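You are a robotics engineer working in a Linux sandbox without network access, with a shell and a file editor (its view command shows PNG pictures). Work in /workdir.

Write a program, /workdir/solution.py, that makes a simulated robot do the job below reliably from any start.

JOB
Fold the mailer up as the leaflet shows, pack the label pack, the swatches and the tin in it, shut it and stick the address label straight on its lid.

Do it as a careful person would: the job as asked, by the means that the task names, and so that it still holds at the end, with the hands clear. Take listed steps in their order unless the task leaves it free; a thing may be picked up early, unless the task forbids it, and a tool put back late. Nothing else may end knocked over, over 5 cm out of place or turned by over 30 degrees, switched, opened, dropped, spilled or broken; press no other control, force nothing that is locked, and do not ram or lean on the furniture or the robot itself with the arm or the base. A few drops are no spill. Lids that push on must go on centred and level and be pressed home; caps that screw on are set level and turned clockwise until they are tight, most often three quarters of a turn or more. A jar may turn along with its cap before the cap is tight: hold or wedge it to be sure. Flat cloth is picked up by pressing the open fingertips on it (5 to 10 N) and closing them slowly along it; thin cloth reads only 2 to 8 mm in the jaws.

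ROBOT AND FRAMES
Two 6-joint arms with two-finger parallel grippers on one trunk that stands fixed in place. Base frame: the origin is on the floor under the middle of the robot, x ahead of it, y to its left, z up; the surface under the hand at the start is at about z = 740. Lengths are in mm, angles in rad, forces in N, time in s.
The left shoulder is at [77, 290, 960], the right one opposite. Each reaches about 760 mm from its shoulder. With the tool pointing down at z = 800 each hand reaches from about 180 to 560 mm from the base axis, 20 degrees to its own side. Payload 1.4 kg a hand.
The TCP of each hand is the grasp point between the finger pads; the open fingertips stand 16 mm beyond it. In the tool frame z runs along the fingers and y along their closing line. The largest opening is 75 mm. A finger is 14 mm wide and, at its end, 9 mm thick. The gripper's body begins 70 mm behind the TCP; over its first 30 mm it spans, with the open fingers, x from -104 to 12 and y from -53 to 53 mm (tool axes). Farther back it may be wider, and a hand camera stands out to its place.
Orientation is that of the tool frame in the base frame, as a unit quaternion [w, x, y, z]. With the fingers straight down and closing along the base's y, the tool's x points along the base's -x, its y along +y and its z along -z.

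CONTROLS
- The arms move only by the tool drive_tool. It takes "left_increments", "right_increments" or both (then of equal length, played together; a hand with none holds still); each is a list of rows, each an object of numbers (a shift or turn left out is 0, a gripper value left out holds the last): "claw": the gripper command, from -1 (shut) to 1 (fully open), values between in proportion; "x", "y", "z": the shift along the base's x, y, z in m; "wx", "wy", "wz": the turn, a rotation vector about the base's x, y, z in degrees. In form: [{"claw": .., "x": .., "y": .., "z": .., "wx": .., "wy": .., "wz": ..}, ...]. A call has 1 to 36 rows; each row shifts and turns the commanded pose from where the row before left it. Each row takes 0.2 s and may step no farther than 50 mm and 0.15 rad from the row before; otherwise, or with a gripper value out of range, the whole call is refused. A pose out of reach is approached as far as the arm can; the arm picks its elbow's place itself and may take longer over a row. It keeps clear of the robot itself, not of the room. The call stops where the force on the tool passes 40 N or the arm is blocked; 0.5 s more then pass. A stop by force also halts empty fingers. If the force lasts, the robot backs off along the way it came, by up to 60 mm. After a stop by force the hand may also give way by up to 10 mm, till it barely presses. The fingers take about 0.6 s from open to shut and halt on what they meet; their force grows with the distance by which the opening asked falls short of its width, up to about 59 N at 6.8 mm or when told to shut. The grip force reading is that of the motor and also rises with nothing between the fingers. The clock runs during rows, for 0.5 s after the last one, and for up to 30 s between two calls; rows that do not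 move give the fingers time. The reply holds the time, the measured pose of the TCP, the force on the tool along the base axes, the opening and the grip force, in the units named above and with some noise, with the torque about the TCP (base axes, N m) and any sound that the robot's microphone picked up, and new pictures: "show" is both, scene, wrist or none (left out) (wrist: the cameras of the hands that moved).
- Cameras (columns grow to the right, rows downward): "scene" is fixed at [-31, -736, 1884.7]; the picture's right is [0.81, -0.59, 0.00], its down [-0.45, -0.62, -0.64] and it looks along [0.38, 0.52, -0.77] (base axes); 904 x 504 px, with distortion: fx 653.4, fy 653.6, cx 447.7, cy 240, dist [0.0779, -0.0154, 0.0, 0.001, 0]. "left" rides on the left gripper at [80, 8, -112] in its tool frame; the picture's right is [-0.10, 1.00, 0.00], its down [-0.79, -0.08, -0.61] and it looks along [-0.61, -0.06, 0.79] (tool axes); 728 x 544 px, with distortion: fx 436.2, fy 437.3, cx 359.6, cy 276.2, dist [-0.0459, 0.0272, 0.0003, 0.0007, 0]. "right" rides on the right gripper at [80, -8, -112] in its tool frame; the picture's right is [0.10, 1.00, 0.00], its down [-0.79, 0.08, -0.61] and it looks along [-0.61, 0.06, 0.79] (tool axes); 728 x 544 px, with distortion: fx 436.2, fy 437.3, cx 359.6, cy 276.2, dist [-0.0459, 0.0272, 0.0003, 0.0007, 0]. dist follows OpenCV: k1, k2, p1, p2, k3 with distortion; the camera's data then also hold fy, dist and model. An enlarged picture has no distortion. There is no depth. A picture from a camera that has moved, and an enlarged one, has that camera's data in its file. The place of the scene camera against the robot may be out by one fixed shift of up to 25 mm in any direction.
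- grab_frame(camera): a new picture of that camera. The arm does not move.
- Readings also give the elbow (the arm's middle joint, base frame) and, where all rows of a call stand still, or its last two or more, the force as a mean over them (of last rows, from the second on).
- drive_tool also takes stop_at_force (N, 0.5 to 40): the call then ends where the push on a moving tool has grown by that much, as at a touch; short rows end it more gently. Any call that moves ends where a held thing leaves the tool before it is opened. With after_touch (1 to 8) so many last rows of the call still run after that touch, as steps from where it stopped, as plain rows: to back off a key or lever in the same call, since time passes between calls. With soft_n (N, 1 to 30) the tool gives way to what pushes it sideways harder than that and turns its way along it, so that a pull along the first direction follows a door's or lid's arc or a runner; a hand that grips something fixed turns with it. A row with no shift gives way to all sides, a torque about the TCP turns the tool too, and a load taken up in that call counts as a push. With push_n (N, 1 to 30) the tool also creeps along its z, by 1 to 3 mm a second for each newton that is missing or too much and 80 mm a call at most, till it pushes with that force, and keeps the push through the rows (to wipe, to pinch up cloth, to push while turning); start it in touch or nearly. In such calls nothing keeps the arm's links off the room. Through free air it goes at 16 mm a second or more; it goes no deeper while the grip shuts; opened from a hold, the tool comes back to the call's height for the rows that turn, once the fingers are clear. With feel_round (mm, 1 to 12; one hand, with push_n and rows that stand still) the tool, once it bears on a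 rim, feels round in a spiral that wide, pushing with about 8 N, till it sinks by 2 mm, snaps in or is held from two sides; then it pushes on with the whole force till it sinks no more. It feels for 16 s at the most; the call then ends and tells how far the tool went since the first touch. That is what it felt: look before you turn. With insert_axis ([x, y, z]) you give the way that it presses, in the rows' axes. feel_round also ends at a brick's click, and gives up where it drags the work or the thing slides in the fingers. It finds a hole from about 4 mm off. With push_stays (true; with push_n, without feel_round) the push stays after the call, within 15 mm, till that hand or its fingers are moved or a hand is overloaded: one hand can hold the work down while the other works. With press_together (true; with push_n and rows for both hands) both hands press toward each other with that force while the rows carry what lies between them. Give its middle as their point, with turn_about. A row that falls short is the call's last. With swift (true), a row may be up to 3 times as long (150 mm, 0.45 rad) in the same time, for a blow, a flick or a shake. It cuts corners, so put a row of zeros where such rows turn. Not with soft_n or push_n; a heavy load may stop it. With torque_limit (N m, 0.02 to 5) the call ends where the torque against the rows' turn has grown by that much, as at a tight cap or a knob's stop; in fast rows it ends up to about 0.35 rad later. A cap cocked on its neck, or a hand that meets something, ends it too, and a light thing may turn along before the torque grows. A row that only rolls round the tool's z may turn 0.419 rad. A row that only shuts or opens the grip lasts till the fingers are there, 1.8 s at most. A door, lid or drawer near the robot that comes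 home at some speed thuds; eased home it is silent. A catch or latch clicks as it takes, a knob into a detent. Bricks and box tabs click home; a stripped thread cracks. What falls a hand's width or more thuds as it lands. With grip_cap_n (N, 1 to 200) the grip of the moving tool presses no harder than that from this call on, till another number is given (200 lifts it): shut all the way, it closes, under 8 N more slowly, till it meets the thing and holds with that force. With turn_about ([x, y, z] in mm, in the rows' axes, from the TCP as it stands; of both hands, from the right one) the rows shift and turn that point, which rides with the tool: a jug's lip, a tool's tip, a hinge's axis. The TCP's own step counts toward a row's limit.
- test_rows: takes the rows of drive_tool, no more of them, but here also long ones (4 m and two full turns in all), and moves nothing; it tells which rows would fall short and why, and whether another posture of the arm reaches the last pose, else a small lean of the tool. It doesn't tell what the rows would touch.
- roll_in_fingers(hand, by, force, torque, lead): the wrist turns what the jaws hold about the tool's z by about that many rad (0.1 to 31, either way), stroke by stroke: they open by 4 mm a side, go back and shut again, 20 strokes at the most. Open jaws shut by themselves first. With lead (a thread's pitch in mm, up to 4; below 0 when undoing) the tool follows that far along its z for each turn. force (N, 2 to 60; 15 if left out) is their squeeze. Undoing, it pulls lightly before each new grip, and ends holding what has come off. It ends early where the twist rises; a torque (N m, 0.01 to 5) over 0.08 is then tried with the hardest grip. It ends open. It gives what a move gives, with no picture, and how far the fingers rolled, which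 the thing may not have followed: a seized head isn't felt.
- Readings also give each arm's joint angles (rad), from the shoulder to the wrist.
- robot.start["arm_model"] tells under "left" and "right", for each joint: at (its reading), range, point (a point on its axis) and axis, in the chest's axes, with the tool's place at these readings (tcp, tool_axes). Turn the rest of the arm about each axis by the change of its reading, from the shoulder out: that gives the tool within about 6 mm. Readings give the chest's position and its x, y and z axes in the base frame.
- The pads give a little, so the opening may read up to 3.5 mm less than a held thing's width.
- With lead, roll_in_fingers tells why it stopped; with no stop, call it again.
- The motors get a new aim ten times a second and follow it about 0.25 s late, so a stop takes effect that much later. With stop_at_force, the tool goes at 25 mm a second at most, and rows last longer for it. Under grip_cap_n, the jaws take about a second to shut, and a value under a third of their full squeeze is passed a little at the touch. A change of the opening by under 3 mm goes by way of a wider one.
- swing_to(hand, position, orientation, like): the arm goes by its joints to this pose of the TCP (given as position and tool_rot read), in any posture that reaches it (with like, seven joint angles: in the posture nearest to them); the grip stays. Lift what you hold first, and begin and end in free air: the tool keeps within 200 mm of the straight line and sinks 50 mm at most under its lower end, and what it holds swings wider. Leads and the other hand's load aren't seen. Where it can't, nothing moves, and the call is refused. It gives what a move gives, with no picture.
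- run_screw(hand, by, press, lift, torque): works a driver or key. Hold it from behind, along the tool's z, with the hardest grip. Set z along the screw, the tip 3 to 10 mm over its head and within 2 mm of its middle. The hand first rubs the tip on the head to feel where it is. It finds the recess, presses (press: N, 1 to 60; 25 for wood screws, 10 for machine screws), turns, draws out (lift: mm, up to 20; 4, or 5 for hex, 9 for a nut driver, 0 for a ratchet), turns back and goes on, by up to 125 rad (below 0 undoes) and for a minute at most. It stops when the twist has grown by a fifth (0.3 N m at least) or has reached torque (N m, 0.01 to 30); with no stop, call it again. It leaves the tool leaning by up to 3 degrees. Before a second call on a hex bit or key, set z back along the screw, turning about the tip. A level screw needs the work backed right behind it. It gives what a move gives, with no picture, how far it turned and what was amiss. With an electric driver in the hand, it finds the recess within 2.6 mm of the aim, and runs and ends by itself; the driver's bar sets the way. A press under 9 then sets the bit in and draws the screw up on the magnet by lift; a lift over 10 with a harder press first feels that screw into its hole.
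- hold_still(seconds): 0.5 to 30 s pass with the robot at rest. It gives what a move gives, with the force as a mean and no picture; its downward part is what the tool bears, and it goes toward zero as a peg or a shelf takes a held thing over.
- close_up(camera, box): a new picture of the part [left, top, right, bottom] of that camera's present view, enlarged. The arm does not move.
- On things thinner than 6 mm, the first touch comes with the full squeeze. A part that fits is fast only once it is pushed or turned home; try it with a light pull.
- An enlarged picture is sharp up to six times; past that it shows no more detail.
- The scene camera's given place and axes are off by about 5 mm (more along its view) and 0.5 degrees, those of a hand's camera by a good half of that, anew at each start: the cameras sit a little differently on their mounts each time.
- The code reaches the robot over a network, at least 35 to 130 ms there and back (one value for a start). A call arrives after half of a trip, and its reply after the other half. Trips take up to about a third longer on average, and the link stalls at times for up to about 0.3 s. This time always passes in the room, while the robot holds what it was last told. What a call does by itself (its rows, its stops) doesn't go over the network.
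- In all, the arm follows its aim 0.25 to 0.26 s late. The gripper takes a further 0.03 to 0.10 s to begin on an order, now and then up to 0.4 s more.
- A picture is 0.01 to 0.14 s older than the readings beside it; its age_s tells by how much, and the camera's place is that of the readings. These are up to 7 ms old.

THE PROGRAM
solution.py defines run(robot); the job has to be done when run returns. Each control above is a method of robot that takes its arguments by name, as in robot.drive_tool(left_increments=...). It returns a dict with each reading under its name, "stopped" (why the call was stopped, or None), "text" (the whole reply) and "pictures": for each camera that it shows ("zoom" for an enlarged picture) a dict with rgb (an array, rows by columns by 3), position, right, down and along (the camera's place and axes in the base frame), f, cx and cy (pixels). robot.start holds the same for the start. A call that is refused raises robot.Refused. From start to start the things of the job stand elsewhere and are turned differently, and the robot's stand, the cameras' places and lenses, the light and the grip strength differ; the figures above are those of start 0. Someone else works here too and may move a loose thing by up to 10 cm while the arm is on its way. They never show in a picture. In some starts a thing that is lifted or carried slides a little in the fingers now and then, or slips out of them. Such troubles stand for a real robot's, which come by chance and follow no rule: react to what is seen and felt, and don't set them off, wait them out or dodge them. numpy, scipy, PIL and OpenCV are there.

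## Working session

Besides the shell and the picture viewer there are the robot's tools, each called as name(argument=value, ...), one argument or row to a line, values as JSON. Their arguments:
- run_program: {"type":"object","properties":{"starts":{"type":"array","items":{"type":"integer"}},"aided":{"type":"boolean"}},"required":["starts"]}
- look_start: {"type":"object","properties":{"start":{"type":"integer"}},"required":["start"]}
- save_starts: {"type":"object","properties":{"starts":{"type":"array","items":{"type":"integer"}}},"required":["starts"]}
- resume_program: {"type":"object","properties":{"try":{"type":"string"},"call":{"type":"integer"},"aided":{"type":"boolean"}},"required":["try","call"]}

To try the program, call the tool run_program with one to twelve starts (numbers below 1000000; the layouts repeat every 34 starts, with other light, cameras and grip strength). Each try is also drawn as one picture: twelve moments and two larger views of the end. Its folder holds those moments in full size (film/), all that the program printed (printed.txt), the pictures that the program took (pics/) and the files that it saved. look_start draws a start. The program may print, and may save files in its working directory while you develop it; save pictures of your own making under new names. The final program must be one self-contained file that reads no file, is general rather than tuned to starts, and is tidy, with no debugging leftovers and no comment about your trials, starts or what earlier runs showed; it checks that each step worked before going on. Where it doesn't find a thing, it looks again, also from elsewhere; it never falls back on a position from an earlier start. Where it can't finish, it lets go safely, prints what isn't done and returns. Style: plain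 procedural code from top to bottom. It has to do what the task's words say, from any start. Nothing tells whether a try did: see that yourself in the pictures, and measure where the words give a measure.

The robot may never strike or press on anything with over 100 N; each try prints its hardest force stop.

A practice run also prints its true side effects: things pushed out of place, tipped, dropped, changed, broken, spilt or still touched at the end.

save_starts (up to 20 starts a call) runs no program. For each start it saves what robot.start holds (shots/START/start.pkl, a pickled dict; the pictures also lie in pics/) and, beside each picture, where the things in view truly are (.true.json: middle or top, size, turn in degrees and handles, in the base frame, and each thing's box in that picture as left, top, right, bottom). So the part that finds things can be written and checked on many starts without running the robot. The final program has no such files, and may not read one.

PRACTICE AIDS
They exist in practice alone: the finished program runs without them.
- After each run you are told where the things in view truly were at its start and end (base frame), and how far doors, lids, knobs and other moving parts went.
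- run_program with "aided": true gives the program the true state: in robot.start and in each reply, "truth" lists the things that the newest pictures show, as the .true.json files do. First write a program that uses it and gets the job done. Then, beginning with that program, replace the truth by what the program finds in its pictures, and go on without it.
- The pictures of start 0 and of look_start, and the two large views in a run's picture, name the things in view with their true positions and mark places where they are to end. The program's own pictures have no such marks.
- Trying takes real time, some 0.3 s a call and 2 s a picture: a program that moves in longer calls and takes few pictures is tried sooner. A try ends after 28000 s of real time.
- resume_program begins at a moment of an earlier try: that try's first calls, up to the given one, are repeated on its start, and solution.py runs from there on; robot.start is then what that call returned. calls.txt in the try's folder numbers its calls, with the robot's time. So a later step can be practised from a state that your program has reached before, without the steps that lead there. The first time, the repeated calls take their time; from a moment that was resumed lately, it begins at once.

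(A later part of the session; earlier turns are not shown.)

```bash
cd /workdir; cat src/b_card.py src/c_act.py; cat src/dev.py src/z_wrap.py
```

```text
# ---------------------------------------------------------------- the mailer

def mirrored(half):
    return half + [(-x, y) for x, y in half[::-1]]


def make_panels():
    """Each panel's parent, the way it points when flat, its crease's distance and its outline.
    The mailer's x runs along its long side and its y toward the lid."""
    panels = {
        "base": (None, Y, 0, mirrored([(98.3, -59), (98.3, 59)])),
        "front": ("base", -Y, 59, mirrored([(0.1, -110.8), (5, -112.2), (9, -116.2), (11, -121.6),
                                            (95, -121.6), (95, -59)])),
        "back": ("base", Y, 59, mirrored([(95, 59), (95, 122)])),
        "lid": ("back", Y, 122, mirrored([(87.3, 122), (87.3, 236.4)])),
        "tuck": ("lid", Y, 236.4, mirrored([(82.2, 236.4), (82.2, 271.3), (80.5, 278.3), (75.5, 286.3),
                                            (68, 290.8), (60, 292.6)]))}
    ear = [(95, 62.2), (145.4, 62.2), (149.3, 66), (149.3, 103.7), (124.6, 117.5), (95, 119.8)]
    wing = [(87.3, 124.6), (95, 125.6), (104, 129.6), (114, 136.7), (122, 146.2), (132, 159.3),
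            (140.4, 172.6), (140.4, 210.6), (87.3, 229.4)]
    inner = [(168.1, -55.8), (228.2, -53), (228.2, -42), (231, -40), (231, -22), (228.2, -20)]
    for side in (-1, 1):
        for name, parent, crease, outline in (
                ("front ear", "front", 95, [(x, -y) for x, y in ear[::-1]]),
                ("back ear", "back", 95, ear),
                ("wing", "lid", 87.3, wing),
                ("outer", "base", 98.3, [(98.3, -59), (103, -60.2), (161.3, -60.2), (161.3, 60.2),
                                         (103, 60.2), (98.3, 59)]),
                ("top", ("outer", side), 161.3, [(161.3, -56), (168.1, -55.8), (168.1, 55.8), (161.3, 56)]),
                ("inner", ("top", side), 168.1, inner + [(x, -y) for x, y in inner[::-1]])):
            panels[name, side] = (parent, side * X, crease, [(side * x, y) for x, y in outline[::side]])
    return {name: SimpleNamespace(parent=parent, out=out, crease=crease, outline=np.array(outline, float))
            for name, (parent, out, crease, outline) in panels.items()}


PANELS = make_panels()


def panel_pose(name, angles):
    """How a panel has moved from where it lay in the flat blank, for these angles of the creases."""
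    panel = PANELS[name]
    if panel.parent is None:
        return np.eye(4)
    fold = turn(np.cross(panel.out, Z), angles.get(name, 0), panel.out * panel.crease + Z * CARD / 2)
    return panel_pose(panel.parent, angles) @ fold


# ---------------------------------------------------------------- holding and folding

def rest_pose(arm):
    return hand((300, arm.side * 330, 930), -arm.side * 20)


def go_above(job, arm, pose, opening=None, height=60):
    """Bring a hand through free air to just over a pose."""
    if opening is not None:
        arm.opening = opening
    swing(job, arm, shift(z=height) @ pose)


def press_down(job, force, *pairs, within=None):
    """Set fingertips gently on the card or the table and keep pressing: press_down(job, force, arm, pose, ...)."""
    pairs = list(zip(pairs[0::2], pairs[1::2]))
    move(job, *(item for arm, pose in pairs for item in (
        arm, [shift(z=22) @ pose, point(shift(z=8) @ pose, speed=40)])), within=within)
    move(job, *(item for arm, pose in pairs for item in (
        arm, [point(pose, speed=20), point(pose, push=-min(3, force / 2) * Z), point(pose, push=-force * Z)])))


def let_up(job, arm, height=70):
    move(job, arm, [point(arm.goal, push=arm.push / 3), point(arm.goal), shift(z=height) @ arm.goal])


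def room_of(arm, path):
    """How far the joints stay from their limits, the elbow from straight and the hand from the trunk."""
    poses = [getattr(way, "pose", way) for way in path]
    joints, room = posture(arm, poses[0]), np.inf
    for pose in poses:
        joints, short = solve(arm, pose, joints)
        spare = np.minimum(joints - arm.limits[:, 0] - [0, 0, 0.6, 0, 0, 0], arm.limits[:, 1] - joints)
        trunk = carry(pose, [(82, 0, -120), (-44, 0, -167)])[:, 0].min() - 165
        room = min(room, trunk / 150, spare.min() if short < 1 else -0.7 - short / 100)
    return room


def within_reach(arm, make_path, leans=(0, 10, 20, 28, 36)):
    """The path for the least of these leans that leaves the joints enough room."""
    paths = [make_path(lean) for lean in leans]
    return paths[int(np.argmax([min(room_of(arm, path), 0.2) for path in paths]))]


def wrist_heading(arm, place):
    """The heading of the hand at a place when its wrist is not rolled."""
    away = np.asarray(place)[:2] - arm.points[0][:2]
    return np.degrees(np.arctan2(away[1], away[0]))


def reaching(arm, place, going=np.zeros(3)):
    """A hand that points down at a place, leaning toward its shoulder as far as its reach asks.
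    If it is to slide that way, it also leans so that the fingertips trail the wrist."""
    away = np.r_[np.asarray(place)[:2] - arm.points[0][:2], 0]
    inward, sideways = -unit(away), np.cross(Z, unit(away))
    lean = max(np.interp(np.linalg.norm(away), [440, 520, 590, 660], [0.01, 15, 30, 44]), 18 * going @ inward)
    return hand(place, wrist_heading(arm, place), inward * lean + sideways * 8 * (going @ sideways))


def on_table(pose, opening=0.0, height=0.0):
    """The pose raised or lowered till the lowest corner of the fingertips is at this height."""
    corners = carry(pose, [(x, y * (opening / 2 + 6.5), TIP) for x in (-7, 7) for y in (-1, 1)])
    return shift(z=TABLE + height - corners[:, 2].min()) @ pose


def slide_blank(job, move_by, turn_by, force=10, speed=75, radius=118):
    """One stroke of two fingertips that press on the flat blank. The card follows only in part."""
    middle = carry(job.box, (0, 25, 0))
    count = int(max(abs(turn_by) / 12, np.linalg.norm(move_by) / 40)) + 1
    starts, paths = [], []
    for arm in job.arms:
        places = np.array([middle + np.r_[move_by, 0] * part
                           + carry(turn(Z, turn_by * (part - 0.5)), arm.side * radius * Y)
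                           for part in np.arange(count + 1) / count])
        ways = [unit(step) for step in np.gradient(places, axis=0)]
        poses = [on_table(reaching(arm, place, way), 0, CARD + 1) for place, way in zip(places, ways)]
        starts += [arm, poses[0]]
        pushes = [force * (0.5 * way - Z) for way in ways]
        paths += [arm, [point(poses[0], push=(pushes[0] - force * Z) / 2), point(poses[0], push=pushes[0])]
                  + [point(pose, push=push) for pose, push in zip(poses[1:], pushes[1:])]
                  + [point(poses[-1], push=-force * Z), point(poses[-1], push=-force / 3 * Z), point(poses[-1]),
                     shift(z=50) @ poses[-1]]]
        arm.opening = 0
    swing(job, *(shift(z=50) @ item if k % 2 else item for k, item in enumerate(starts)))
    try:
        press_down(job, force, *starts)
        move(job, *paths, speed=speed)
    except Stopped:
        LOG('slide stopped',job.reply['text'][:80])
        move(job, *(item for arm in job.arms for item in (arm, shift(z=50) @ arm.goal)))


def bring_blank(job, goal):
    for _ in range(10):
        turn_by = wrap(yaw_of(goal) - yaw_of(job.box))
        move_by = (carry(goal, (0, 25, 0)) - carry(job.box, (0, 25, 0)))[:2]
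        if abs(turn_by) < 4 and np.linalg.norm(move_by) < 12:
            return
        slide_blank(job, move_by * 1.1, np.clip(turn_by / 0.68, -72, 72))
        look_at_blank(job)


# ---------------------------------------------------------------- the things to pack

def grasp_pose(arm, place, yaw):
    heading = wrist_heading(arm, place)
    if yaw is not None:
        heading += (yaw - heading + 90) % 180 - 90
    return hand((*place, TABLE + 5), heading)


def park(job, arm, place, yaw, spot):
    pose = grasp_pose(arm, place, yaw)
    go_above(job, arm, pose, 75, 70)
    move(job, arm, [shift(z=20) @ pose, point(pose, speed=50)], within=2.5, grip_cap_n=25)
    move(job, arm, point(pose, 0))
    goal = hand((*spot, TABLE + 6), wrist_heading(arm, spot))
    move(job, arm, [shift(z=60) @ pose, shift(z=60) @ goal, shift(z=15) @ goal, point(goal, speed=40)], speed=200)
    move(job, arm, [point(goal, 75), point(goal), shift(z=70) @ goal], speed=200)


import pickle, time, glob, os
np.set_printoptions(suppress=True, linewidth=220, precision=1)
class Spy:
    def __init__(s, robot, n=0):
        s.r=robot; s.n=n; s.start=robot.start; s.Refused=robot.Refused; s.truth={}; s.last=None; s.t=0; s.pic=0; s.seen=[]; s.fresh=False
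    def __getattr__(s, k):
        f=getattr(s.r,k)
        def g(**kw):
            s.n+=1; r=f(**kw); s.last=r; s.t=r.get('time',s.t); s.pic+=bool(r.get('pictures'))
            if r.get('truth') and r.get('pictures'): s.truth={**s.truth,**{t['name'].replace('mailer ',''):t for t in r['truth']}}; s.seen=[t['name'].replace('mailer ','') for t in r['truth']]; s.fresh=True
            for l in r['text'].split('\n'):
                if any(w in l for w in('click','thud','sound','crack','heard','short','stopped')) and not l.startswith('truth'): LOG('   ~',l[:200])
            return r
        return g
SPY=None; DRY=False
def LOG(*a):
    with open('log.txt','a') as f: print(f'[{SPY.n} {SPY.t:.0f}s]',*a,file=f)
SHORT={'front wall':'F','back wall':'B','lid':'L','tuck flap':'T'}
for s_,c_ in(('left','l'),('right','r')):
    for n_,k_ in(('front ear','fe'),('back ear','be'),('outer wall','O'),('wall top','P'),('inner wall','I'),('lid wing','W')): SHORT[s_+' '+n_]=c_+k_
def ANG(job=None):
    t=SPY.truth; o=' '.join(f"{k}{'=' if n in SPY.seen else '~'}{t[n]['now']:.0f}" for n,k in SHORT.items() if n in t and abs(t[n]['now'])>0.6)
    if 'mailer' in t: o+=f" box={[int(x) for x in t['mailer']['centre']]},{t['mailer']['yaw']:.0f},t{t['mailer']['tilt']}"
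    return o
def ST(job,tag,*arms):
    o=''
    for a in arms:
        I=inverse(job.box); p=carry(I@a.pose,TIP*Z); o+=f' {a.name[0]}:tip{p} err{p-carry(I@a.goal,TIP*Z)} F{I[:3,:3]@a.force} w{a.width:.0f}'
    LOG(tag,o,ANG() if getattr(SPY,'fresh',0) is True else ''); SPY.fresh=False
def SNAP(job,tag,cams=('scene',),at=(0,40,30),size=260):
    for c in cams:
        if c=='scene':
            p=job.scene; C=camera_pose(p); P=carry(job.box,at); uv=project(p,C,P); w=size*p['f']/np.linalg.norm(P-C[:3,3])
            b=[max(0,int(uv[0]-w)),max(0,int(uv[1]-w*.56)),min(903,int(uv[0]+w)),min(503,int(uv[1]+w*.56))]
            im=SPY.close_up(camera='scene',box=b)['pictures']['zoom']['rgb']
        else: im=SPY.grab_frame(camera=c)['pictures'][c]['rgb']
        im=im[:,:,::-1].copy(); cv2.putText(im,f'{SPY.n} {tag}',(5,28),0,1,(0,0,255),2); cv2.imwrite(f's{SPY.n:04d}_{tag}_{c}.jpg',im)
def SAVE(job,tag):
    r=job.robot; job.robot=None; rp=job.reply; job.reply=None
    pickle.dump((job,SPY.n),open(f'ck_{tag}.pkl','wb')); job.robot=r; job.reply=rp; LOG('CHECKPOINT',tag,'call',SPY.n)
def LOAD(robot,path):
    global SPY
    job,n=pickle.load(open(path,'rb')); SPY=job.robot=Spy(robot,n)
    job.clicks=0
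    for a in job.arms: a.__dict__.setdefault('touch',TIP*Z); a.friction=FRICTION.copy()
    return job
def NEW(robot):
    global SPY
    SPY=Spy(robot)
    job=SimpleNamespace(robot=SPY,arms=[make_arm(robot.start,n) for n in HANDS],sightings=[],placings=[],clicks=0,scene=robot.start['pictures']['scene'])
    take_readings(job,robot.start)
    return job
def TRUE(job):
    t=SPY.truth; m=t['mailer']; P=[];Q=[]
    loc={'front wall':(0,-59),'back wall':(0,59),'left outer wall':(-98.3,0),'right outer wall':(98.3,0)}
    return flat(*m['centre'][:2],m['yaw'])
def SEE(job,*arms):
    job.placings.append(np.array([*job.box[:2,3],yaw_of(job.box)]))
    ok=[note_blank(job,hand_view(job,a)) for a in arms]
    if not DRY: LOG('see',ok,calibrate(job),job.placings[-1],ANG())
_tr=take_readings
def take_readings(job,reply):
    _tr(job,reply)
    with open('rec.pkl','ab') as f:
        for a in job.arms:
            if hasattr(a,'command') and a.name+'_moment' in reply: pickle.dump((SPY.n,a.name,a.command.copy(),a.aim.copy(),a.joints.copy(),a.lag.copy(),a.push.copy(),a.force.copy(),np.array(reply[a.name+'_moment']),a.pose.copy()),f)
def RESUME(robot,path,n,box=None):
    job=LOAD(robot,path); SPY.n=n
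    if not DRY:
        take_readings(job,robot.start)
        for a in job.arms: a.push=np.zeros(3); take_over(job,a); a.opening=a.width
    if box: job.box=flat(*box)
    return job
def TBOX(job,off=(0,4,0.5)):
    m=SPY.truth.get('mailer')
    if m and not DRY: job.box=flat(m['centre'][0]+off[0],m['centre'][1]+off[1],m['yaw']+off[2])
    return job.box

TN={'front':'front wall','back':'back wall','lid':'lid','tuck':'tuck flap'}
for s_,w_ in((-1,'left'),(1,'right')):
    for k_,n_ in(('front ear','front ear'),('back ear','back ear'),('outer','outer wall'),('top','wall top'),('inner','inner wall'),('wing','lid wing')): TN[k_,s_]=w_+' '+n_
def TSTATE(job):
    if not hasattr(job,'angles'): job.angles={k:0. for k in TN}
    for k,n in TN.items():
        if n in SPY.truth: job.angles[k]=SPY.truth[n]['now']
    TBOX(job)
MARKS=True; PICS=()
def MARK(job,tag,*arms):
    if not MARKS: return
    if PICS: SNAP(job,str(tag).replace(' ',''),[a.name if c=='hand' else c for c in PICS for a in arms[:1]])
    else: SPY.grab_frame(camera='scene')
    ST(job,tag,*arms)
def tobserve(job):
    SPY.grab_frame(camera='scene'); LOG('==>',ANG()); TSTATE(job); SPY.fresh=False
    if DRY:
        for k in job.angles:
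            if job.angles[k]==0: job.angles[k]=22. if k=='front' or k[0]=='back ear' else -38. if k[0]=='front ear' else 9.
observe=tobserve
def look_at_blank(job):
    tobserve(job)
    if DRY: job.box=flat(CX,-40,0)
def ZOOM(job,tag,arm,at,size):
    p=SPY.grab_frame(camera=arm.name)['pictures'][arm.name]; C=arm.pose@lens_of(arm); P=carry(job.box,at); uv=project(p,C,P); w=size*p['f']/np.linalg.norm(P-C[:3,3])
    if DRY: return
    b=[max(0,int(uv[0]-w)),max(0,int(uv[1]-w*.75)),min(727,int(uv[0]+w)),min(543,int(uv[1]+w*.75))]
    im=SPY.close_up(camera=arm.name,box=b)['pictures']['zoom']['rgb'][:,:,::-1].copy(); cv2.putText(im,f'{SPY.n} {tag}',(5,28),0,1,(0,0,255),2); cv2.imwrite(f's{SPY.n:04d}_{tag}.jpg',im)

_run=run
def run(robot):
    import traceback
    try: _run(robot)
    except Exception as e:
        LOG('EXC',repr(e)[:200],[(f.name,f.line[:50]) for f in traceback.extract_tb(e.__traceback__)[1:4]])
        if DRY: raise
        SPY.grab_frame(camera='scene'); LOG(ANG())
```

```bash
cd /workdir; cat src/d_fold.py
```

```text
# ---------------------------------------------------------------- folding

CREASE = 0.03
OUTER, TOP, INNER = 63.0, 6.8, 60.1


def arm_at(job, side):
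    """The arm on that side of the mailer, when its front wall faces the robot."""
    return job.arms[side > 0]


def direction(out, angle):
    return np.asarray(out, float) * np.cos(np.radians(angle)) + Z * np.sin(np.radians(angle))


def toward_robot(job, along):
    return along * (1 if (job.box[:3, :3] @ along)[0] < 0 else -1)


def placed(job, pose, opening=None, push=(0, 0, 0), speed=None):
    """A waypoint given in the mailer's frame."""
    return point(job.box @ pose, opening, job.box[:3, :3] @ np.asarray(push, float), speed)


def spring(length, angle, rest=0.0):
    """The torque with which a crease of this length resists being folded on from its rest."""
    return CREASE * length * min(angle - rest, 7 + 0.44 * (angle - min(rest, 0)))


def hold_down(job, arm, place, heading, lean, opening=75, force=20):
    pose = job.box @ hand(place, heading, lean)
    pose = on_table(pose, opening, CARD + 1)
    go_above(job, arm, pose, opening, 90)
    press_down(job, force, arm, pose)


def hold_base(job, side):
    hold_down(job, arm_at(job, side), (side * 54, 24, 0), 90 + side * 90, side * 30 * X, 42, 22)


def pinch_up(job, arm, edge, out, heading, span=66, angle=35, force=22):
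    """Raise a flap that lies flat: one finger presses behind its crease, the other takes its edge."""
    out, across = np.asarray(out, float), np.cross(out, Z)
    inner = -np.sign(hand((0, 0, 0), heading)[:3, 1] @ out)

    def plan(lean):
        pose = hand(edge - out * span / 2, heading, toward_robot(job, across) * lean)
        pose = on_table(job.box @ turn(across, -3, edge) @ pose, span + 10, 1)
        pivot = carry(pose, (0, inner * (span / 2 + 3), TIP))
        return [pose, turn(job.box[:3, :3] @ across, angle + 3, pivot) @ pose]

    pose = within_reach(arm, plan)[0]
    go_above(job, arm, pose, min(75, span + 10), 70)
    move(job, arm, [shift(z=25) @ pose, point(shift(z=9) @ pose, speed=40)], within=2, grip_cap_n=13)
    move(job, arm, [point(pose, speed=18), point(pose, push=-3 * Z), point(pose, push=-12 * Z)])
    arm.touch = np.array([0, inner * span / 2, TIP])
    move(job, arm, [point(pose, push=-12 * Z), point(pose, 0, push=-12 * Z)])
    arm.touch = np.array([0, inner * (arm.width / 2 + 6), TIP])
    raised = turn(job.box[:3, :3] @ across, angle, carry(pose, arm.touch)) @ pose
    move(job, arm, [point(pose, push=-force * Z), point(raised, push=-force * Z)], speed=150)

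    move(job, arm, [point(raised, 75, push=-7 * Z), point(raised), shift(z=70) @ raised], grip_cap_n=200)
    arm.touch = TIP * Z


def approach_edge(job, arm, pose, out, opening):
    """Come down beside a raised flap's edge without touching the table."""
    before = shift(*job.box[:3, :3] @ out * 12) @ pose
    go_above(job, arm, before, opening, 70)
    move(job, arm, point(shift(z=12) @ before, speed=80), within=2)
    move(job, arm, point(before, speed=25), within=2)


def lay_over(job, arm, hinge, out, size, heading, start, end, binding=0.0, lean=30):
    """Take a raised flap by its edge with the shut fingers and lay it over, so that it springs back upright.
    Past 135 degrees it may take `binding` newtons more for each degree."""
    length, width = size
    out, across = np.asarray(out, float), np.cross(out, Z)
    axis = direction(out, 90 - lean)
    lifting = np.linspace(start, 95 - lean, 5) if start < 85 - lean else np.array([start - 8])
    angles = np.r_[lifting, np.linspace(lifting[-1], end, 7)[1:]]

    def plan(aside):
        upright = turn(across, -lean) @ hand((0, 0, 0), heading, toward_robot(job, across) * aside)
        corners = carry(upright, [(x, y, TIP) for x in (-7, 7) for y in (-6.5, 6.5)])
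        rim = corners[np.argsort(corners @ direction(out, 180 - lean))[2:]].mean(0)
        bite = min(13, (length * np.sin(np.radians(start)) - 5 - rim[2] + corners[:, 2].min()) / axis[2])
        path = []
        for angle in angles:
            along, normal = direction(out, angle), direction(out, angle + 90)
            depth = np.interp(angle, [min(start, 40), 75 - lean, 95 - lean, 125 - lean], [bite, bite - 3.5, bite - 3, 12])
            place = along * length - axis * depth if angle < 90 - lean else along * (length - depth)
            corner = rim if angle < 90 else corners[np.argmax(corners @ normal)]
            pose = shift(*(hinge + place - normal * CARD / 2 - corner + across * (corner @ across))) @ upright
            push = spring(width, max(angle, start), start) / (length - 12) + binding * max(0, angle - 135)
            path.append(placed(job, pose, push=normal * push))
        return path

    def reached():
        corners = carry(inverse(job.box) @ arm.pose, [(x, y, TIP) for x in (-7, 7) for y in (-6.5, 6.5)]) - hinge
        return np.degrees(np.arctan2(corners[:, 2], corners @ out)
                          + CARD / 2 / np.hypot(corners[:, 2], corners @ out)).max()

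    path = within_reach(arm, plan)
    approach_edge(job, arm, path[0].pose, out, 0)
    move(job, arm, path[:-6], speed=50)

    move(job, arm, path[-6:], speed=70)
    MARK(job,f'over{reached():.0f}',arm)
    for _ in range(4):
        if reached() > end - 2 or np.linalg.norm(arm.force) > 27:
            break
        move(job, arm, point(arm.goal, push=arm.push + 3.5 * unit(arm.push)))
        MARK(job,f'more{reached():.0f}',arm)
    away = shift(*job.box[:3, :3] @ out * 20 + Z * 70) @ path[-5].pose
    move(job, arm, [point(way.pose, push=way.push / 3) for way in path[:-6:-1]] + [away])


def raise_front(job):
    left, right = job.arms
    for _ in range(4):
        if job.angles["front"] > 17:
            break
        pinch_up(job, right, np.array([-50, -121.6, 0]), -Y, 0)
        observe(job)
    for end in (160, 163, 165):
        swing(job, right, rest_pose(right))
        hold_down(job, left, (-45, 26, 0), -90, 36 * Y, force=22)
        lay_over(job, right, np.array([62, -59, CARD / 2]), -Y, (62.6, 190), 0, job.angles["front"], end, 0.35)
        let_up(job, left)
        swing(job, right, rest_pose(right))
        observe(job)
        if job.angles["front"] > 84:
            break


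def grip_front(job, arm, side):
    """Hold the front wall upright, and the mailer on the table by it."""
    def grip(angle):
        return job.box @ panel_pose("front", {"front": angle}) @ inverse(
            panel_pose("front", {"front": 90})) @ hand((side * 45, -59, 38), 90 + side * 90, side * 28 * X)

    pose = grip(job.angles["front"])
    go_above(job, arm, pose, 45, 70)
    move(job, arm, point(pose, speed=60), within=2.5)
    move(job, arm, point(pose, 0), grip_cap_n=200)
    move(job, arm, [grip(89), point(grip(89), push=-5 * Z), point(grip(89), push=-10 * Z)])


def let_go(job, arm, opening=40):
    move(job, arm, [point(arm.goal, push=arm.push / 3), point(arm.goal)])
    move(job, arm, [point(arm.goal, opening), point(arm.goal), shift(z=75) @ arm.goal], grip_cap_n=200)


def carry_box(job, goal):
    """Take the upright front wall between the fingers and slide the mailer to another place."""
    arm = job.arms[0]
    turn_by = wrap(yaw_of(goal) - yaw_of(job.box))
    grip = inverse(goal) @ within_reach(arm, lambda lean: [
        place @ hand((-30, -59, 40), 0, -lean * X) for place in (job.box, goal)])[1]
    go_above(job, arm, job.box @ grip, 45, 70)
    move(job, arm, point(job.box @ grip, speed=60), within=2.5)
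    move(job, arm, point(job.box @ grip, 0), grip_cap_n=200)
    start, end = carry(job.box, (0, 25, 0)), carry(goal, (0, 25, 0))
    places = [flat(*(start + (end - start) * part)[:2], yaw_of(job.box) + turn_by * part) @ shift(y=-25)
              for part in np.linspace(0, 1, 7)[1:]]
    move(job, arm, [shift(z=1) @ place @ grip for place in places], within=3)
    move(job, arm, [point(goal @ grip, 40), point(goal @ grip), shift(z=70) @ goal @ grip])
    job.box = goal
    observe(job)


def prefold_back_ear(job, side):
    arm, other, name = arm_at(job, side), arm_at(job, -side), ("back ear", side)
    swing(job, other, rest_pose(other))
    for _ in range(4):
        if job.angles[name] > 19:
            break
        pinch_up(job, arm, np.array([side * 149.3, 85, 0]), side * X, 90, span=60)
        observe(job)
    swing(job, arm, rest_pose(arm))
    hold_base(job, -side)
    lay_over(job, arm, np.array([side * 95, 85, CARD / 2]), side * X, (54.3, 58), 90, job.angles[name], 165)
    let_up(job, other)
    observe(job)


def prefold_front_ear(job, side):
    """Push the ear round its upright crease with one finger, then squeeze it against the wall."""
    arm, other = arm_at(job, side), arm_at(job, -side)
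    start = job.angles["front ear", side]

    def way(angle, radius, opening):
        along = np.array([side * np.cos(np.radians(angle)), np.sin(np.radians(angle)), 0])
        edge = np.array([side * 95, -59, 16]) + along * radius
        middle = edge + side * 7 * X - Y * (opening / 2 + np.interp(angle, [60, 120], [10, -1]))
        return placed(job, hand(middle, 90 + side * 90, side * 41 * X), opening)

    path = [way(min(start, 0) - 35, 45, 0), way(min(start, 0), 37, 0), way(0, 42, 0), way(30, 41, 0), way(50, 39, 0),
            way(52, 38, 20), way(54, 38, 40), way(56, 38, 60), way(80, 38, 60), way(105, 37, 60), way(130, 36, 60)]
    squeezed = hand((side * 72, -57, 16), 90 + side * 90, side * 41 * X)
    grip_front(job, other, -side)
    go_above(job, arm, path[0].pose, 0, 80)
    move(job, arm, point(path[0].pose, speed=70), within=3)
    move(job, arm, path[1:5], speed=70)
    MARK(job,'50',arm)
    move(job, arm, path[5:], speed=70)
    MARK(job,'130',arm)
    move(job, arm, [placed(job, shift(y=-8) @ squeezed, 44), placed(job, shift(y=-2) @ squeezed, 28),
                    placed(job, squeezed, 14), placed(job, squeezed, 6), placed(job, squeezed)])
    MARK(job,'squeezed',arm)
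    move(job, arm, [placed(job, shift(y=-2) @ squeezed, 28), path[-1], path[-2], path[-3], path[-4],
                    shift(z=80) @ path[-4].pose])
    let_go(job, other)
    observe(job)


def raise_back(job):
    """Swing the back wall up by its ears, hand over hand. The left hand keeps hold of it."""
    holder = None
    for side, start, end in ((-1, job.angles["back"], 34), (1, 31, 64), (-1, 61, 91)):
        arm = arm_at(job, side)

        def plan(lean):
            wall = panel_pose("back", {"back": start})
            grip = inverse(wall) @ hand(carry(wall, (side * 95, 99, 36)), 90, -lean * Y, (0, 0, TIP - 9))
            poses = [panel_pose("back", {"back": angle}) @ grip for angle in np.linspace(start, end, 4)]
            return [placed(job, shift(z=55) @ poses[0])] + [placed(job, pose, push=-7 * Z) for pose in poses]

        path = within_reach(arm, plan, (13, 17, 21, 25))
        go_above(job, arm, path[1].pose, 45, 55)
        move(job, arm, point(path[1].pose, speed=60), within=2)
        move(job, arm, point(path[1].pose, 0), grip_cap_n=200)
        move(job, arm, point(path[1].pose, push=-4 * Z))
        if holder:
            let_go(job, holder)
            swing(job, holder, rest_pose(holder))
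        move(job, arm, path[2:], speed=110)
        MARK(job,end,arm)
        holder = arm
    observe(job)


def side_path(job, side):
    out = side * X
    start = job.angles["top", side] + job.angles["inner", side]
    bite = min(15, INNER * np.sin(np.radians(start)) - 7)

    def way(outer, top, inner, depth, opening, tilt, aside, press):
        total = outer + top + inner
        hinge = (98.3 * out + CARD / 2 * Z + OUTER * direction(out, outer) + TOP * direction(out, outer + top))
        if total < 90 - tilt:
            tip = hinge + direction(out, total) * INNER - direction(out, 90 - tilt) * depth
        else:
            tip = hinge + direction(out, total) * (INNER - depth)
        corner = 7 * np.sin(np.radians(aside)) * max(0, -np.cos(np.radians(total + tilt)))
        tip = tip + direction(out, total - 90) * (CARD / 2 + corner)
        back = np.interp(total + tilt, [165, 195], [6.5, 0])
        pose = turn(np.cross(Z, out), tilt) @ hand((0, 0, 0), 90, -aside * Y)
        pose = shift(*tip + direction(out, -tilt) * (back + opening / 2) + np.interp(aside, [30, 48], [21, 28]) * Y) @ pose
        return placed(job, pose, opening, -press * Z)

    return [way(*stage) for stage in (
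        (0, 0, start, bite, 0, 25, 10, 0), (6, 6, 32, bite - 1, 0, 25, 10, 0), (20, 10, 44, 17, 0, 25, 15, 0),
        (42, 11, 54, 21, 0, 25, 22, 0), (58, 11, 62, 24, 40, 25, 26, 0), (64, 11, 76, 25, 66, 28, 28, 0),
        (65, 11, 88, 25, 62, 43, 30, 0), (67, 11, 93, 25, 39, 43, 30, 1), (80, 11, 95, 24, 39, 32, 34, 1),
        (90, 11, 100, 23, 39, 20, 37, 2), (90, 12, 118, 22, 35, 10, 39, 3), (90, 14, 134, 20, 28, 4, 42, 3),
        (90, 35, 130, 18, 19, 2, 48, 3))]


def roll_side(job, side):
    """Lift a side flap by its edge and roll it over the ears."""
    arm = arm_at(job, side)
    path = side_path(job, side)
    approach_edge(job, arm, path[0].pose, side * X, 0)
    move(job, arm, path, speed=70, grip_cap_n=200)
    MARK(job,'rolled',arm)


def lock_side(job, side):
    """Squeeze a rolled wall together and press on it with the palm; it slips down as the grip
    eases, till its tabs click. The hand stays on the wall to hold the mailer."""
    arm = arm_at(job, side)

    def way(height, opening, press, tilt=4):
        pose = turn(Y, -side * tilt, (side * 95, 0, 35)) @ hand((side * 95, 36, height), 90, -52 * Y)
        return placed(job, pose, opening, -press * Z)

    arm.touch, job.clicks = np.array([0, 0, -85.0]), 0
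    move(job, arm, [way(22, 20, 4), way(18, 18, 10)], speed=40)
    for press in (33, 36, 38, 40, 42, 44):
        move(job, arm, [way(17, None, 14), way(17, 0, 14), way(16, 0, press - 8), way(16, 0, press)], grip_cap_n=200)
        move(job, arm, [way(16, 0, press)] * 3, grip_cap_n=1)
        move(job, arm, [way(16, arm.width + 4.5, press)] * 2, grip_cap_n=200)
        MARK(job,press,arm)
        if job.clicks:
            break
    move(job, arm, [way(16, 17, 25), way(17, 17, 14), way(17, 17, 14, -2)])
    observe(job)
```

```bash
cd /workdir; cat src/e_lid.py; cat src/x11.py src/x12.py
```

```text
# ---------------------------------------------------------------- packing and shutting

def pick(job, arm, place, yaw, lean):
    """Grip a thing across its short side, with the hand leaning back along it."""
    def grasp(heading):
        return on_table(hand((*place, 0), heading, carry(turn(Z, heading), -lean * X)), 0, 2.5)

    heading = wrist_heading(arm, place)
    poses = [grasp(heading)] if yaw is None else [grasp(yaw), grasp(yaw + 180)]
    pose = max(poses, key=lambda pose: room_of(arm, [pose]))
    go_above(job, arm, pose, 75, 60)
    move(job, arm, shift(z=22) @ pose, within=2, grip_cap_n=30)
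    move(job, arm, [point(pose, speed=40), point(pose, 0), point(pose)])
    move(job, arm, shift(z=25) @ pose)
    return arm.width


def lay_in(job, arm, down, final, heading, lean):
    """Lower what the hand holds into the mailer and push it along the floor to its place."""
    def pose(across, height):
        return on_table(job.box @ hand((across, -3, 0), heading, -lean * Y), 0, CARD + height)

    width = arm.width
    swing(job, arm, shift(z=60) @ arm.goal)
    swing(job, arm, pose(down, 85))
    move(job, arm, pose(down, 72), within=2.5)
    move(job, arm, [pose(down, 25), point(pose(down, 5), speed=50), point(pose(final, 5), speed=40)])
    MARK(job,'in',arm)
    move(job, arm, [point(pose(final, 3.5)), point(pose(final, 3.5), width + 8), point(pose(final, 3.5)),
                    point(pose(final, 30), speed=60), pose(final, 90)])
    swing(job, arm, rest_pose(arm))


def on_panel(name, angles, pose):
    """A pose given on a panel as it lay in the flat blank, for these angles of the creases."""
    return panel_pose(name, angles) @ pose


def crease_wings(job):
    """Both hands take a wing each and bend it forward, so that the two turns cancel."""
    def grip(side, angle):
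        upright = panel_pose("lid", {"back": 90})
        pose = inverse(upright) @ hand(carry(upright, (side * 118, 190, CARD / 2)), 90 + side * 90, side * 50 * X)
        return job.box @ panel_pose(("wing", side), {**job.angles, ("wing", side): angle}) @ pose

    def both(make_path):
        return [item for side in (-1, 1) for item in (arm_at(job, side), make_path(side))]

    for arm in job.arms:
        arm.opening = 36
    swing(job, *both(lambda side: grip(side, 0) @ shift(z=-42)))
    move(job, *both(lambda side: point(grip(side, 0), speed=70)), within=2.5, grip_cap_n=200)
    move(job, *both(lambda side: point(grip(side, 0), 0)))
    MARK(job,'gripped',*job.arms)
    move(job, *both(lambda side: [grip(side, angle) for angle in (20, 40, 60, 80)]))
    MARK(job,'bent',*job.arms)
    move(job, *both(lambda side: [grip(side, 62), grip(side, 45), point(grip(side, 45), 36), point(grip(side, 45)),
                                  grip(side, 45) @ shift(z=-50)]))


def lower_wings(job):
    """One fingertip of each hand folds a wing in till the other bears on its crease. The hands
    then draw the lid down between them, till the side walls hold the wings."""
    upright = panel_pose("lid", {"back": 90})

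    def way(side, wing, lid, clamp=0.0, back_off=0.0):
        panel = panel_pose(("wing", side), {"back": 90, ("wing", side): wing})
        pose = turn(Z, -side * 5) @ hand((0, 0, 0), 90 + side * 90, side * 50 * X)
        corners = carry(pose, [(x, y, TIP) for x in (-7, 7) for y in (-15, 15)])
        corner = corners[np.argmin(corners @ (side * X + Y))]
        place = carry(panel, (side * 122, 200, -back_off))
        lowered = panel_pose("lid", {"back": 88, "lid": lid - 88}) @ inverse(upright)
        push = panel[:3, 2] * min(2.5, (wing - job.angles["wing", side]) / 12) - side * clamp * X
        return placed(job, lowered @ shift(*place - corner) @ pose, 27, lowered[:3, :3] @ push * (not back_off))

    def both(make_path):
        return [item for side in (-1, 1) for item in (arm_at(job, side), make_path(side))]

    lid = job.angles["back"] + job.angles["lid"]
    for arm in job.arms:
        arm.opening = 27
    swing(job, *both(lambda side: way(side, job.angles["wing", side], lid, 0, 12).pose @ shift(z=-40)))
    move(job, *both(lambda side: way(side, job.angles["wing", side], lid, 0, 12)), within=2.5)
    move(job, *both(lambda side: [way(side, wing, lid) for wing in (50, 65, 80, 93)]), speed=60)
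    MARK(job,'in',*job.arms)
    move(job, *both(lambda side: [way(side, 95, lid, 3), way(side, 95, lid, 7)]), speed=60)
    MARK(job,'clamp',*job.arms)
    for angle in (100, 115, 130, 145):
        move(job, *both(lambda side: way(side, 95, angle, 7)), speed=60)
        MARK(job,angle,*job.arms)
    move(job, *both(lambda side: [way(side, 95, 145, 2), way(side, 90, 145, 0, 12),
                                  way(side, 90, 145, 0, 12).pose @ shift(z=-40)]), speed=60)
CX=400
def early(robot):
    global MARKS
    MARKS=False
    job=RESUME(robot,'/workdir/runs/010_start7/ck_cal.pkl',37); L,R=job.arms
    observe(job)
    bring_blank(job,flat(CX,-40,0))
    swing(job,L,rest_pose(L))
    if DRY: job.angles['front']=0
    raise_front(job)
    swing(job,L,rest_pose(L))
    carry_box(job,flat(390,-25,-97))
    for side in(1,-1):
        swing(job,L,rest_pose(L),R,rest_pose(R))
        for i in range(3):
            pinch_up(job,arm_at(job,side),np.array([side*228.2,0,0]),side*X,90,span=66,angle=40); observe(job)
            if job.angles['top',side]+job.angles['inner',side]>17: break
    for side in(1,-1):
        if DRY: job.angles['back ear',side]=0
        prefold_back_ear(job,side)
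    for side in(1,-1):
        swing(job,L,rest_pose(L),R,rest_pose(R))
        prefold_front_ear(job,side)
    swing(job,L,rest_pose(L),R,rest_pose(R))
    SAVE(job,'c')
    MARKS=True
    return job
PICS=("scene",)
def run(robot):
    job=RESUME(robot,'/workdir/runs/048_start7/ck_c.pkl',245); L,R=job.arms
    if not DRY: observe(job)
    raise_back(job)
    if job.angles['back']<80 and not DRY: return
    SAVE(job,'c2')
    roll_side(job,1)
    let_go(job,L)
    observe(job)
    roll_side(job,-1)
    SAVE(job,'d')
    let_go(job,L,30)
    let_go(job,R,30)
    observe(job)
def run(robot):
    global PICS
    job=RESUME(robot,'/workdir/runs/067_start7/ck_f.pkl',426); L,R=job.arms
    PICS=('scene',)
    if not DRY: observe(job)
    else: job.angles['wing',1]=job.angles['wing',-1]=40
    job.angles['lid']=0; job.angles['back']=84
    lower_wings(job)
    MARK(job,'free',L)
    swing(job,L,rest_pose(L),R,rest_pose(R))
    MARK(job,'free',L)
    SAVE(job,'g')
```

```bash
cd /workdir; cat src/x13.py; cat mk l2 last; cat tools/dry.py; cat tools/sheet.py; grep -n -A25 "^def run" runs/067_start7/solution.py 2>/dev/null | head -50; ls runs/067_start7 | head -30
```

```text
def run(robot):
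    job=LOAD(robot,'/workdir/runs/057_start7/ck_d.pkl'); SPY.n=320; L,R=job.arms
    take_readings(job,robot.start); observe(job)
    ZOOM(job,'tab',L,(90,-35,5),22)
    ZOOM(job,'top',L,(92,-45,62),25)
    ZOOM(job,'topb',L,(92,45,62),25)
    SNAP(job,'r',['right'])
#!/bin/bash
cd /workdir; (cat src/[a-w]_*.py 2>/dev/null; cat src/dev.py src/$1; echo; cat src/z_wrap.py) > solution.py
#!/bin/bash
cd /workdir; cat $(./last)/log.txt | sed -E 's/[a-zA-Z]+~-?[0-9]+ //g; s/[lr][fb]e=(89|90|91|92) //g; s/[lr]W=-?[0-2] //g; s/; the commanded pose is now the measured one//' | sed -E "s/[lr][OPI]=(8[4-9]|9[0-5]) //g" | cut -c1-${2:-200} | tail -${1:-40}
#!/bin/bash
ls -d /workdir/runs/*/ | sort | tail -1
"""Kinematic dry run of solution.py: reach, joint limits, table and hand-hand clearance."""
import sys,pickle,json,os,copy,numpy as np
from scipy.spatial import cKDTree
s=int(sys.argv[1]) if len(sys.argv)>1 else 7
G={'__name__':'sol'};exec(compile(open('/workdir/solution.py').read(),'solution.py','exec'),G);globals().update({k:v for k,v in G.items() if not k.startswith('__')})
st=pickle.load(open(f'/workdir/shots/{s}/start.pkl','rb'))
st['truth']=json.load(open(f'/workdir/shots/{s}/pics/000_scene.true.json'))['things']
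def cloud(a,q,w):
    T,ax,pt=chain(a,q);P=[]
    for b in gripper_blocks(w):
        for i in range(len(b)):
            for j in range(i): P.append(np.linspace(b[i],b[j],7))
    P=[np.c_[carry(T,np.vstack(P)),np.zeros(sum(map(len,P)))]]
    def cap(p,q,r): P.append(np.c_[np.linspace(p,q,10),np.full(10,r)])
    cap(carry(T,[-44,0,-110]),carry(T,[-44,0,-175]),30);cap(carry(T,[0,0,-120]),carry(T,[80,0,-120]),8);cap(carry(T,[82,0,-120]),carry(T,[83,0,-120]),20)
    wc=carry(T,[-44,0,-167]);o=unit(np.cross(ax[3],unit(pt[3]-wc)));o*=np.sign(o@(pt[4]-wc))
    cap(wc,wc+o*62,35);cap(wc,pt[3],38);cap(pt[3],pt[2]+Z*40,40);cap(pt[2],pt[1],42)
    return np.vstack(P)
class Mock:
    class Refused(Exception): pass
    def __init__(m):
        m.start=st;m.a={h:make_arm(st,h) for h in HANDS};m.q={h:m.a[h].zero.copy() for h in HANDS};m.c={h:m.a[h].zero.copy() for h in HANDS};m.T={h:m.a[h].tool.copy() for h in HANDS};m.w={h:75. for h in HANDS};m.t=0;m.n=0;m.hist=[]
    def rep(m,**k):
        r={'stopped':None,'text':'','time':m.t,'pictures':{}}
        for h in HANDS:
            T=chain(m.a[h],m.q[h])[0];x,y,z,w=Rotation.from_matrix(T[:3,:3]).as_quat()
            r.update({h+'_position':list(T[:3,3]),h+'_tool_rot':[w,x,y,z],h+'_joint angles':list(np.insert(m.q[h],2,0)),h+'_width':m.w[h],h+'_wrist_force':[0,0,0],h+'_grasp_force':0})
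        r.update(k);return r
    def sync(m):
        job=G.get('DRYJOB')
        if job:
            for a in job.arms: m.q[a.name]=a.joints.copy();m.c[a.name]=a.command.copy();m.T[a.name]=chain(a,a.command)[0];m.w[a.name]=a.opening
            G['DRYJOB']=None
    def swing_to(m,hand,position,orientation): m.sync();m.T[hand]=chain(m.a[hand],m.q[hand])[0];return m.rep()
    def drive_tool(m,**k):
        import traceback;fn='/'.join(f.name for f in traceback.extract_stack() if f.name not in('<module>','run','move','send','g','drive_tool','swing'));m.sync();n=len(k.get('left_increments') or k.get('right_increments'));dm=999;zm=999;lim=''
        for i in range(n):
            for h in HANDS:
                if h+'_increments' in k:
                    r=k[h+'_increments'][i];T=m.T[h];m.T[h]=T=frame(rotation(np.radians([r['wx'],r['wy'],r['wz']]))@T[:3,:3],T[:3,3]+1000*np.array([r['x'],r['y'],r['z']]));m.w[h]=(r['claw']+1)*37.5
                    m.c[h],e=solve(m.a[h],T,m.c[h]);m.q[h]=np.clip(m.q[h],m.c[h]-FRICTION[1],m.c[h]+FRICTION[0])
                    mg=np.minimum(m.c[h]-m.a[h].limits[:,0],m.a[h].limits[:,1]-m.c[h]);mg[2]=min(m.c[h][2]-0.35,3.05-m.c[h][2])
                    if mg.min()<0.08: lim=f' LIMIT {h} j{mg.argmin()+1} {mg.min():.2f}'
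            m.t+=.2
            if i%2==0 or i==n-1:
                A,B=[cloud(m.a[h],m.q[h],m.w[h]) for h in HANDS]
                A2,B2=A[::3],B[::3];D=(np.linalg.norm(A2[:,None,:3]-B2[None,:,:3],axis=2)-A2[:,None,3]-B2[None,:,3]);d=D.min()
                if d<dm: dm=d;ij=np.unravel_index(D.argmin(),D.shape);wh=' '.join(str(np.round(carry(inverse(chain(m.a[h],m.q[h])[0]),C[k,:3])).astype(int)) for h,C,k in zip(HANDS,(A2,B2),ij))
                for h,C in zip(HANDS,(A,B)):
                    body=np.linalg.norm(C[:,:3]-chain(m.a[h],m.q[h])[0][:3,3],axis=1)>50
                    zm=min(zm,(C[body,2]-C[body,3]).min()-740)
                    pl=((C[:,0]-C[:,3]<140)&(C[:,2]-C[:,3]<905)&(C[:,2]+C[:,3]>850))[:-10]
                    if pl.any(): lim+=' PLATE'
        m.t+=.6
        if dm<24 or (zm<8 and 'pinch_up' not in fn) or lim: G['LOG'](f'!! {fn} hands {dm:.0f} {wh if dm<24 else str()} table {zm:.0f}{lim[:30]}')
        return m.rep()
    def hold_still(m,**k): return m.rep()
    def grab_frame(m,camera): return {'text':'','pictures':{camera:dict(st['pictures'][camera],rgb=st['pictures'][camera]['rgb']*0)}}
    def close_up(m,camera,box): return {'text':'','pictures':{'zoom':dict(st['pictures'][camera],rgb=st['pictures'][camera]['rgb']*0)}}
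os.makedirs('/tmp/dry',exist_ok=True);os.chdir('/tmp/dry');os.system('rm -f /tmp/dry/*')
_L=G['LOAD']
def L2(robot,path):
    job=_L(robot,path);G['DRYJOB']=job;robot.a={a.name:a for a in job.arms};robot.sync();return job
G['LOAD']=L2;G['DRY']=True;G['STIFFNESS']=STIFFNESS*1e6
m=Mock()
try: G['run'](m)
finally:
    os.system("grep '!!' log.txt | cut -c1-150 | tail -30; tail -1 log.txt | cut -c1-60");print('time',round(m.t))
import sys,glob,cv2,numpy as np,os
d=os.environ.get('D') or sorted(glob.glob('/workdir/runs/*/'))[-1]
pats=sys.argv[2:] or ['s0*.jpg','s1*.jpg'];cols=int(sys.argv[1]) if len(sys.argv)>1 else 3
fs=sorted(set(f for p in pats for f in glob.glob(os.path.join(d,p))));W=int(os.environ.get('W',1500))//cols;H=int(W*.66)
def fit(i):
    s=min(W/i.shape[1],H/i.shape[0]);i=cv2.resize(i,None,fx=s,fy=s,interpolation=cv2.INTER_AREA)[:H,:W];o=np.zeros((H,W,3),np.uint8);o[:i.shape[0],:i.shape[1]]=i;return o
ims=[fit(cv2.imread(f)) for f in fs]
while len(ims)%cols: ims.append(ims[0]*0)
cv2.imwrite('/workdir/v/a.png',np.vstack([np.hstack(ims[i:i+cols]) for i in range(0,len(ims),cols)]));print(len(fs))
1177:def run(robot):
1178-    global PICS
1179-    job=RESUME(robot,'/workdir/runs/065_start7/ck_e.pkl',340); L,R=job.arms
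1180-    if not DRY: observe(job)
1181-    park(job,L,(265,479),40,(350,290))
1182-    for arm,place,yaw,lean,down,final,hd in((L,(350,290),wrist_heading(L,(350,290)),26,-40,-42,90),(L,(363,398),-22,26,22,0,90),(R,(265,-370),None,0,52,52,180)):
1183-        LOG(pick(job,arm,place,yaw,lean))
1184-        lay_in(job,arm,down,final,hd,lean)
1185-    if not DRY: observe(job)
1186-    SNAP(job,'packed')
1187-    carry_box(job,flat(370,-10,-90)); swing(job,L,rest_pose(L))
1188-    job.angles['lid']=-1
1189-    if DRY: job.angles['wing',1]=job.angles['wing',-1]=0
1190-    SAVE(job,'f')
1191-    PICS=('scene',)
1192-    crease_wings(job)
1193-    if not DRY: observe(job)
1194-    else: job.angles['wing',1]=job.angles['wing',-1]=40
1195-    job.angles['lid']=0
1196-    lower_wings(job)
1197-    MARK(job,'free')
1198-
1199-
1200-_run=run
1201:def run(robot):
1202-    import traceback
1203-    try: _run(robot)
1204-    except Exception as e:
1205-        LOG('EXC',repr(e)[:200],[(f.name,f.line[:50]) for f in traceback.extract_tb(e.__traceback__)[1:4]])
1206-        if DRY: raise
1207-        SPY.grab_frame(camera='scene'); LOG(ANG())
calls.txt
ck_f.pkl
film
film.png
log.txt
pics
printed.txt
rec.pkl
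s0404_packed_scene.jpg
s0422_gripped_scene.jpg
s0424_bent_scene.jpg
s0430_in_scene.jpg
s0432_20_scene.jpg
s0434_35_scene.jpg
s0436_50_scene.jpg
s0438_62_scene.jpg
solution.py
```

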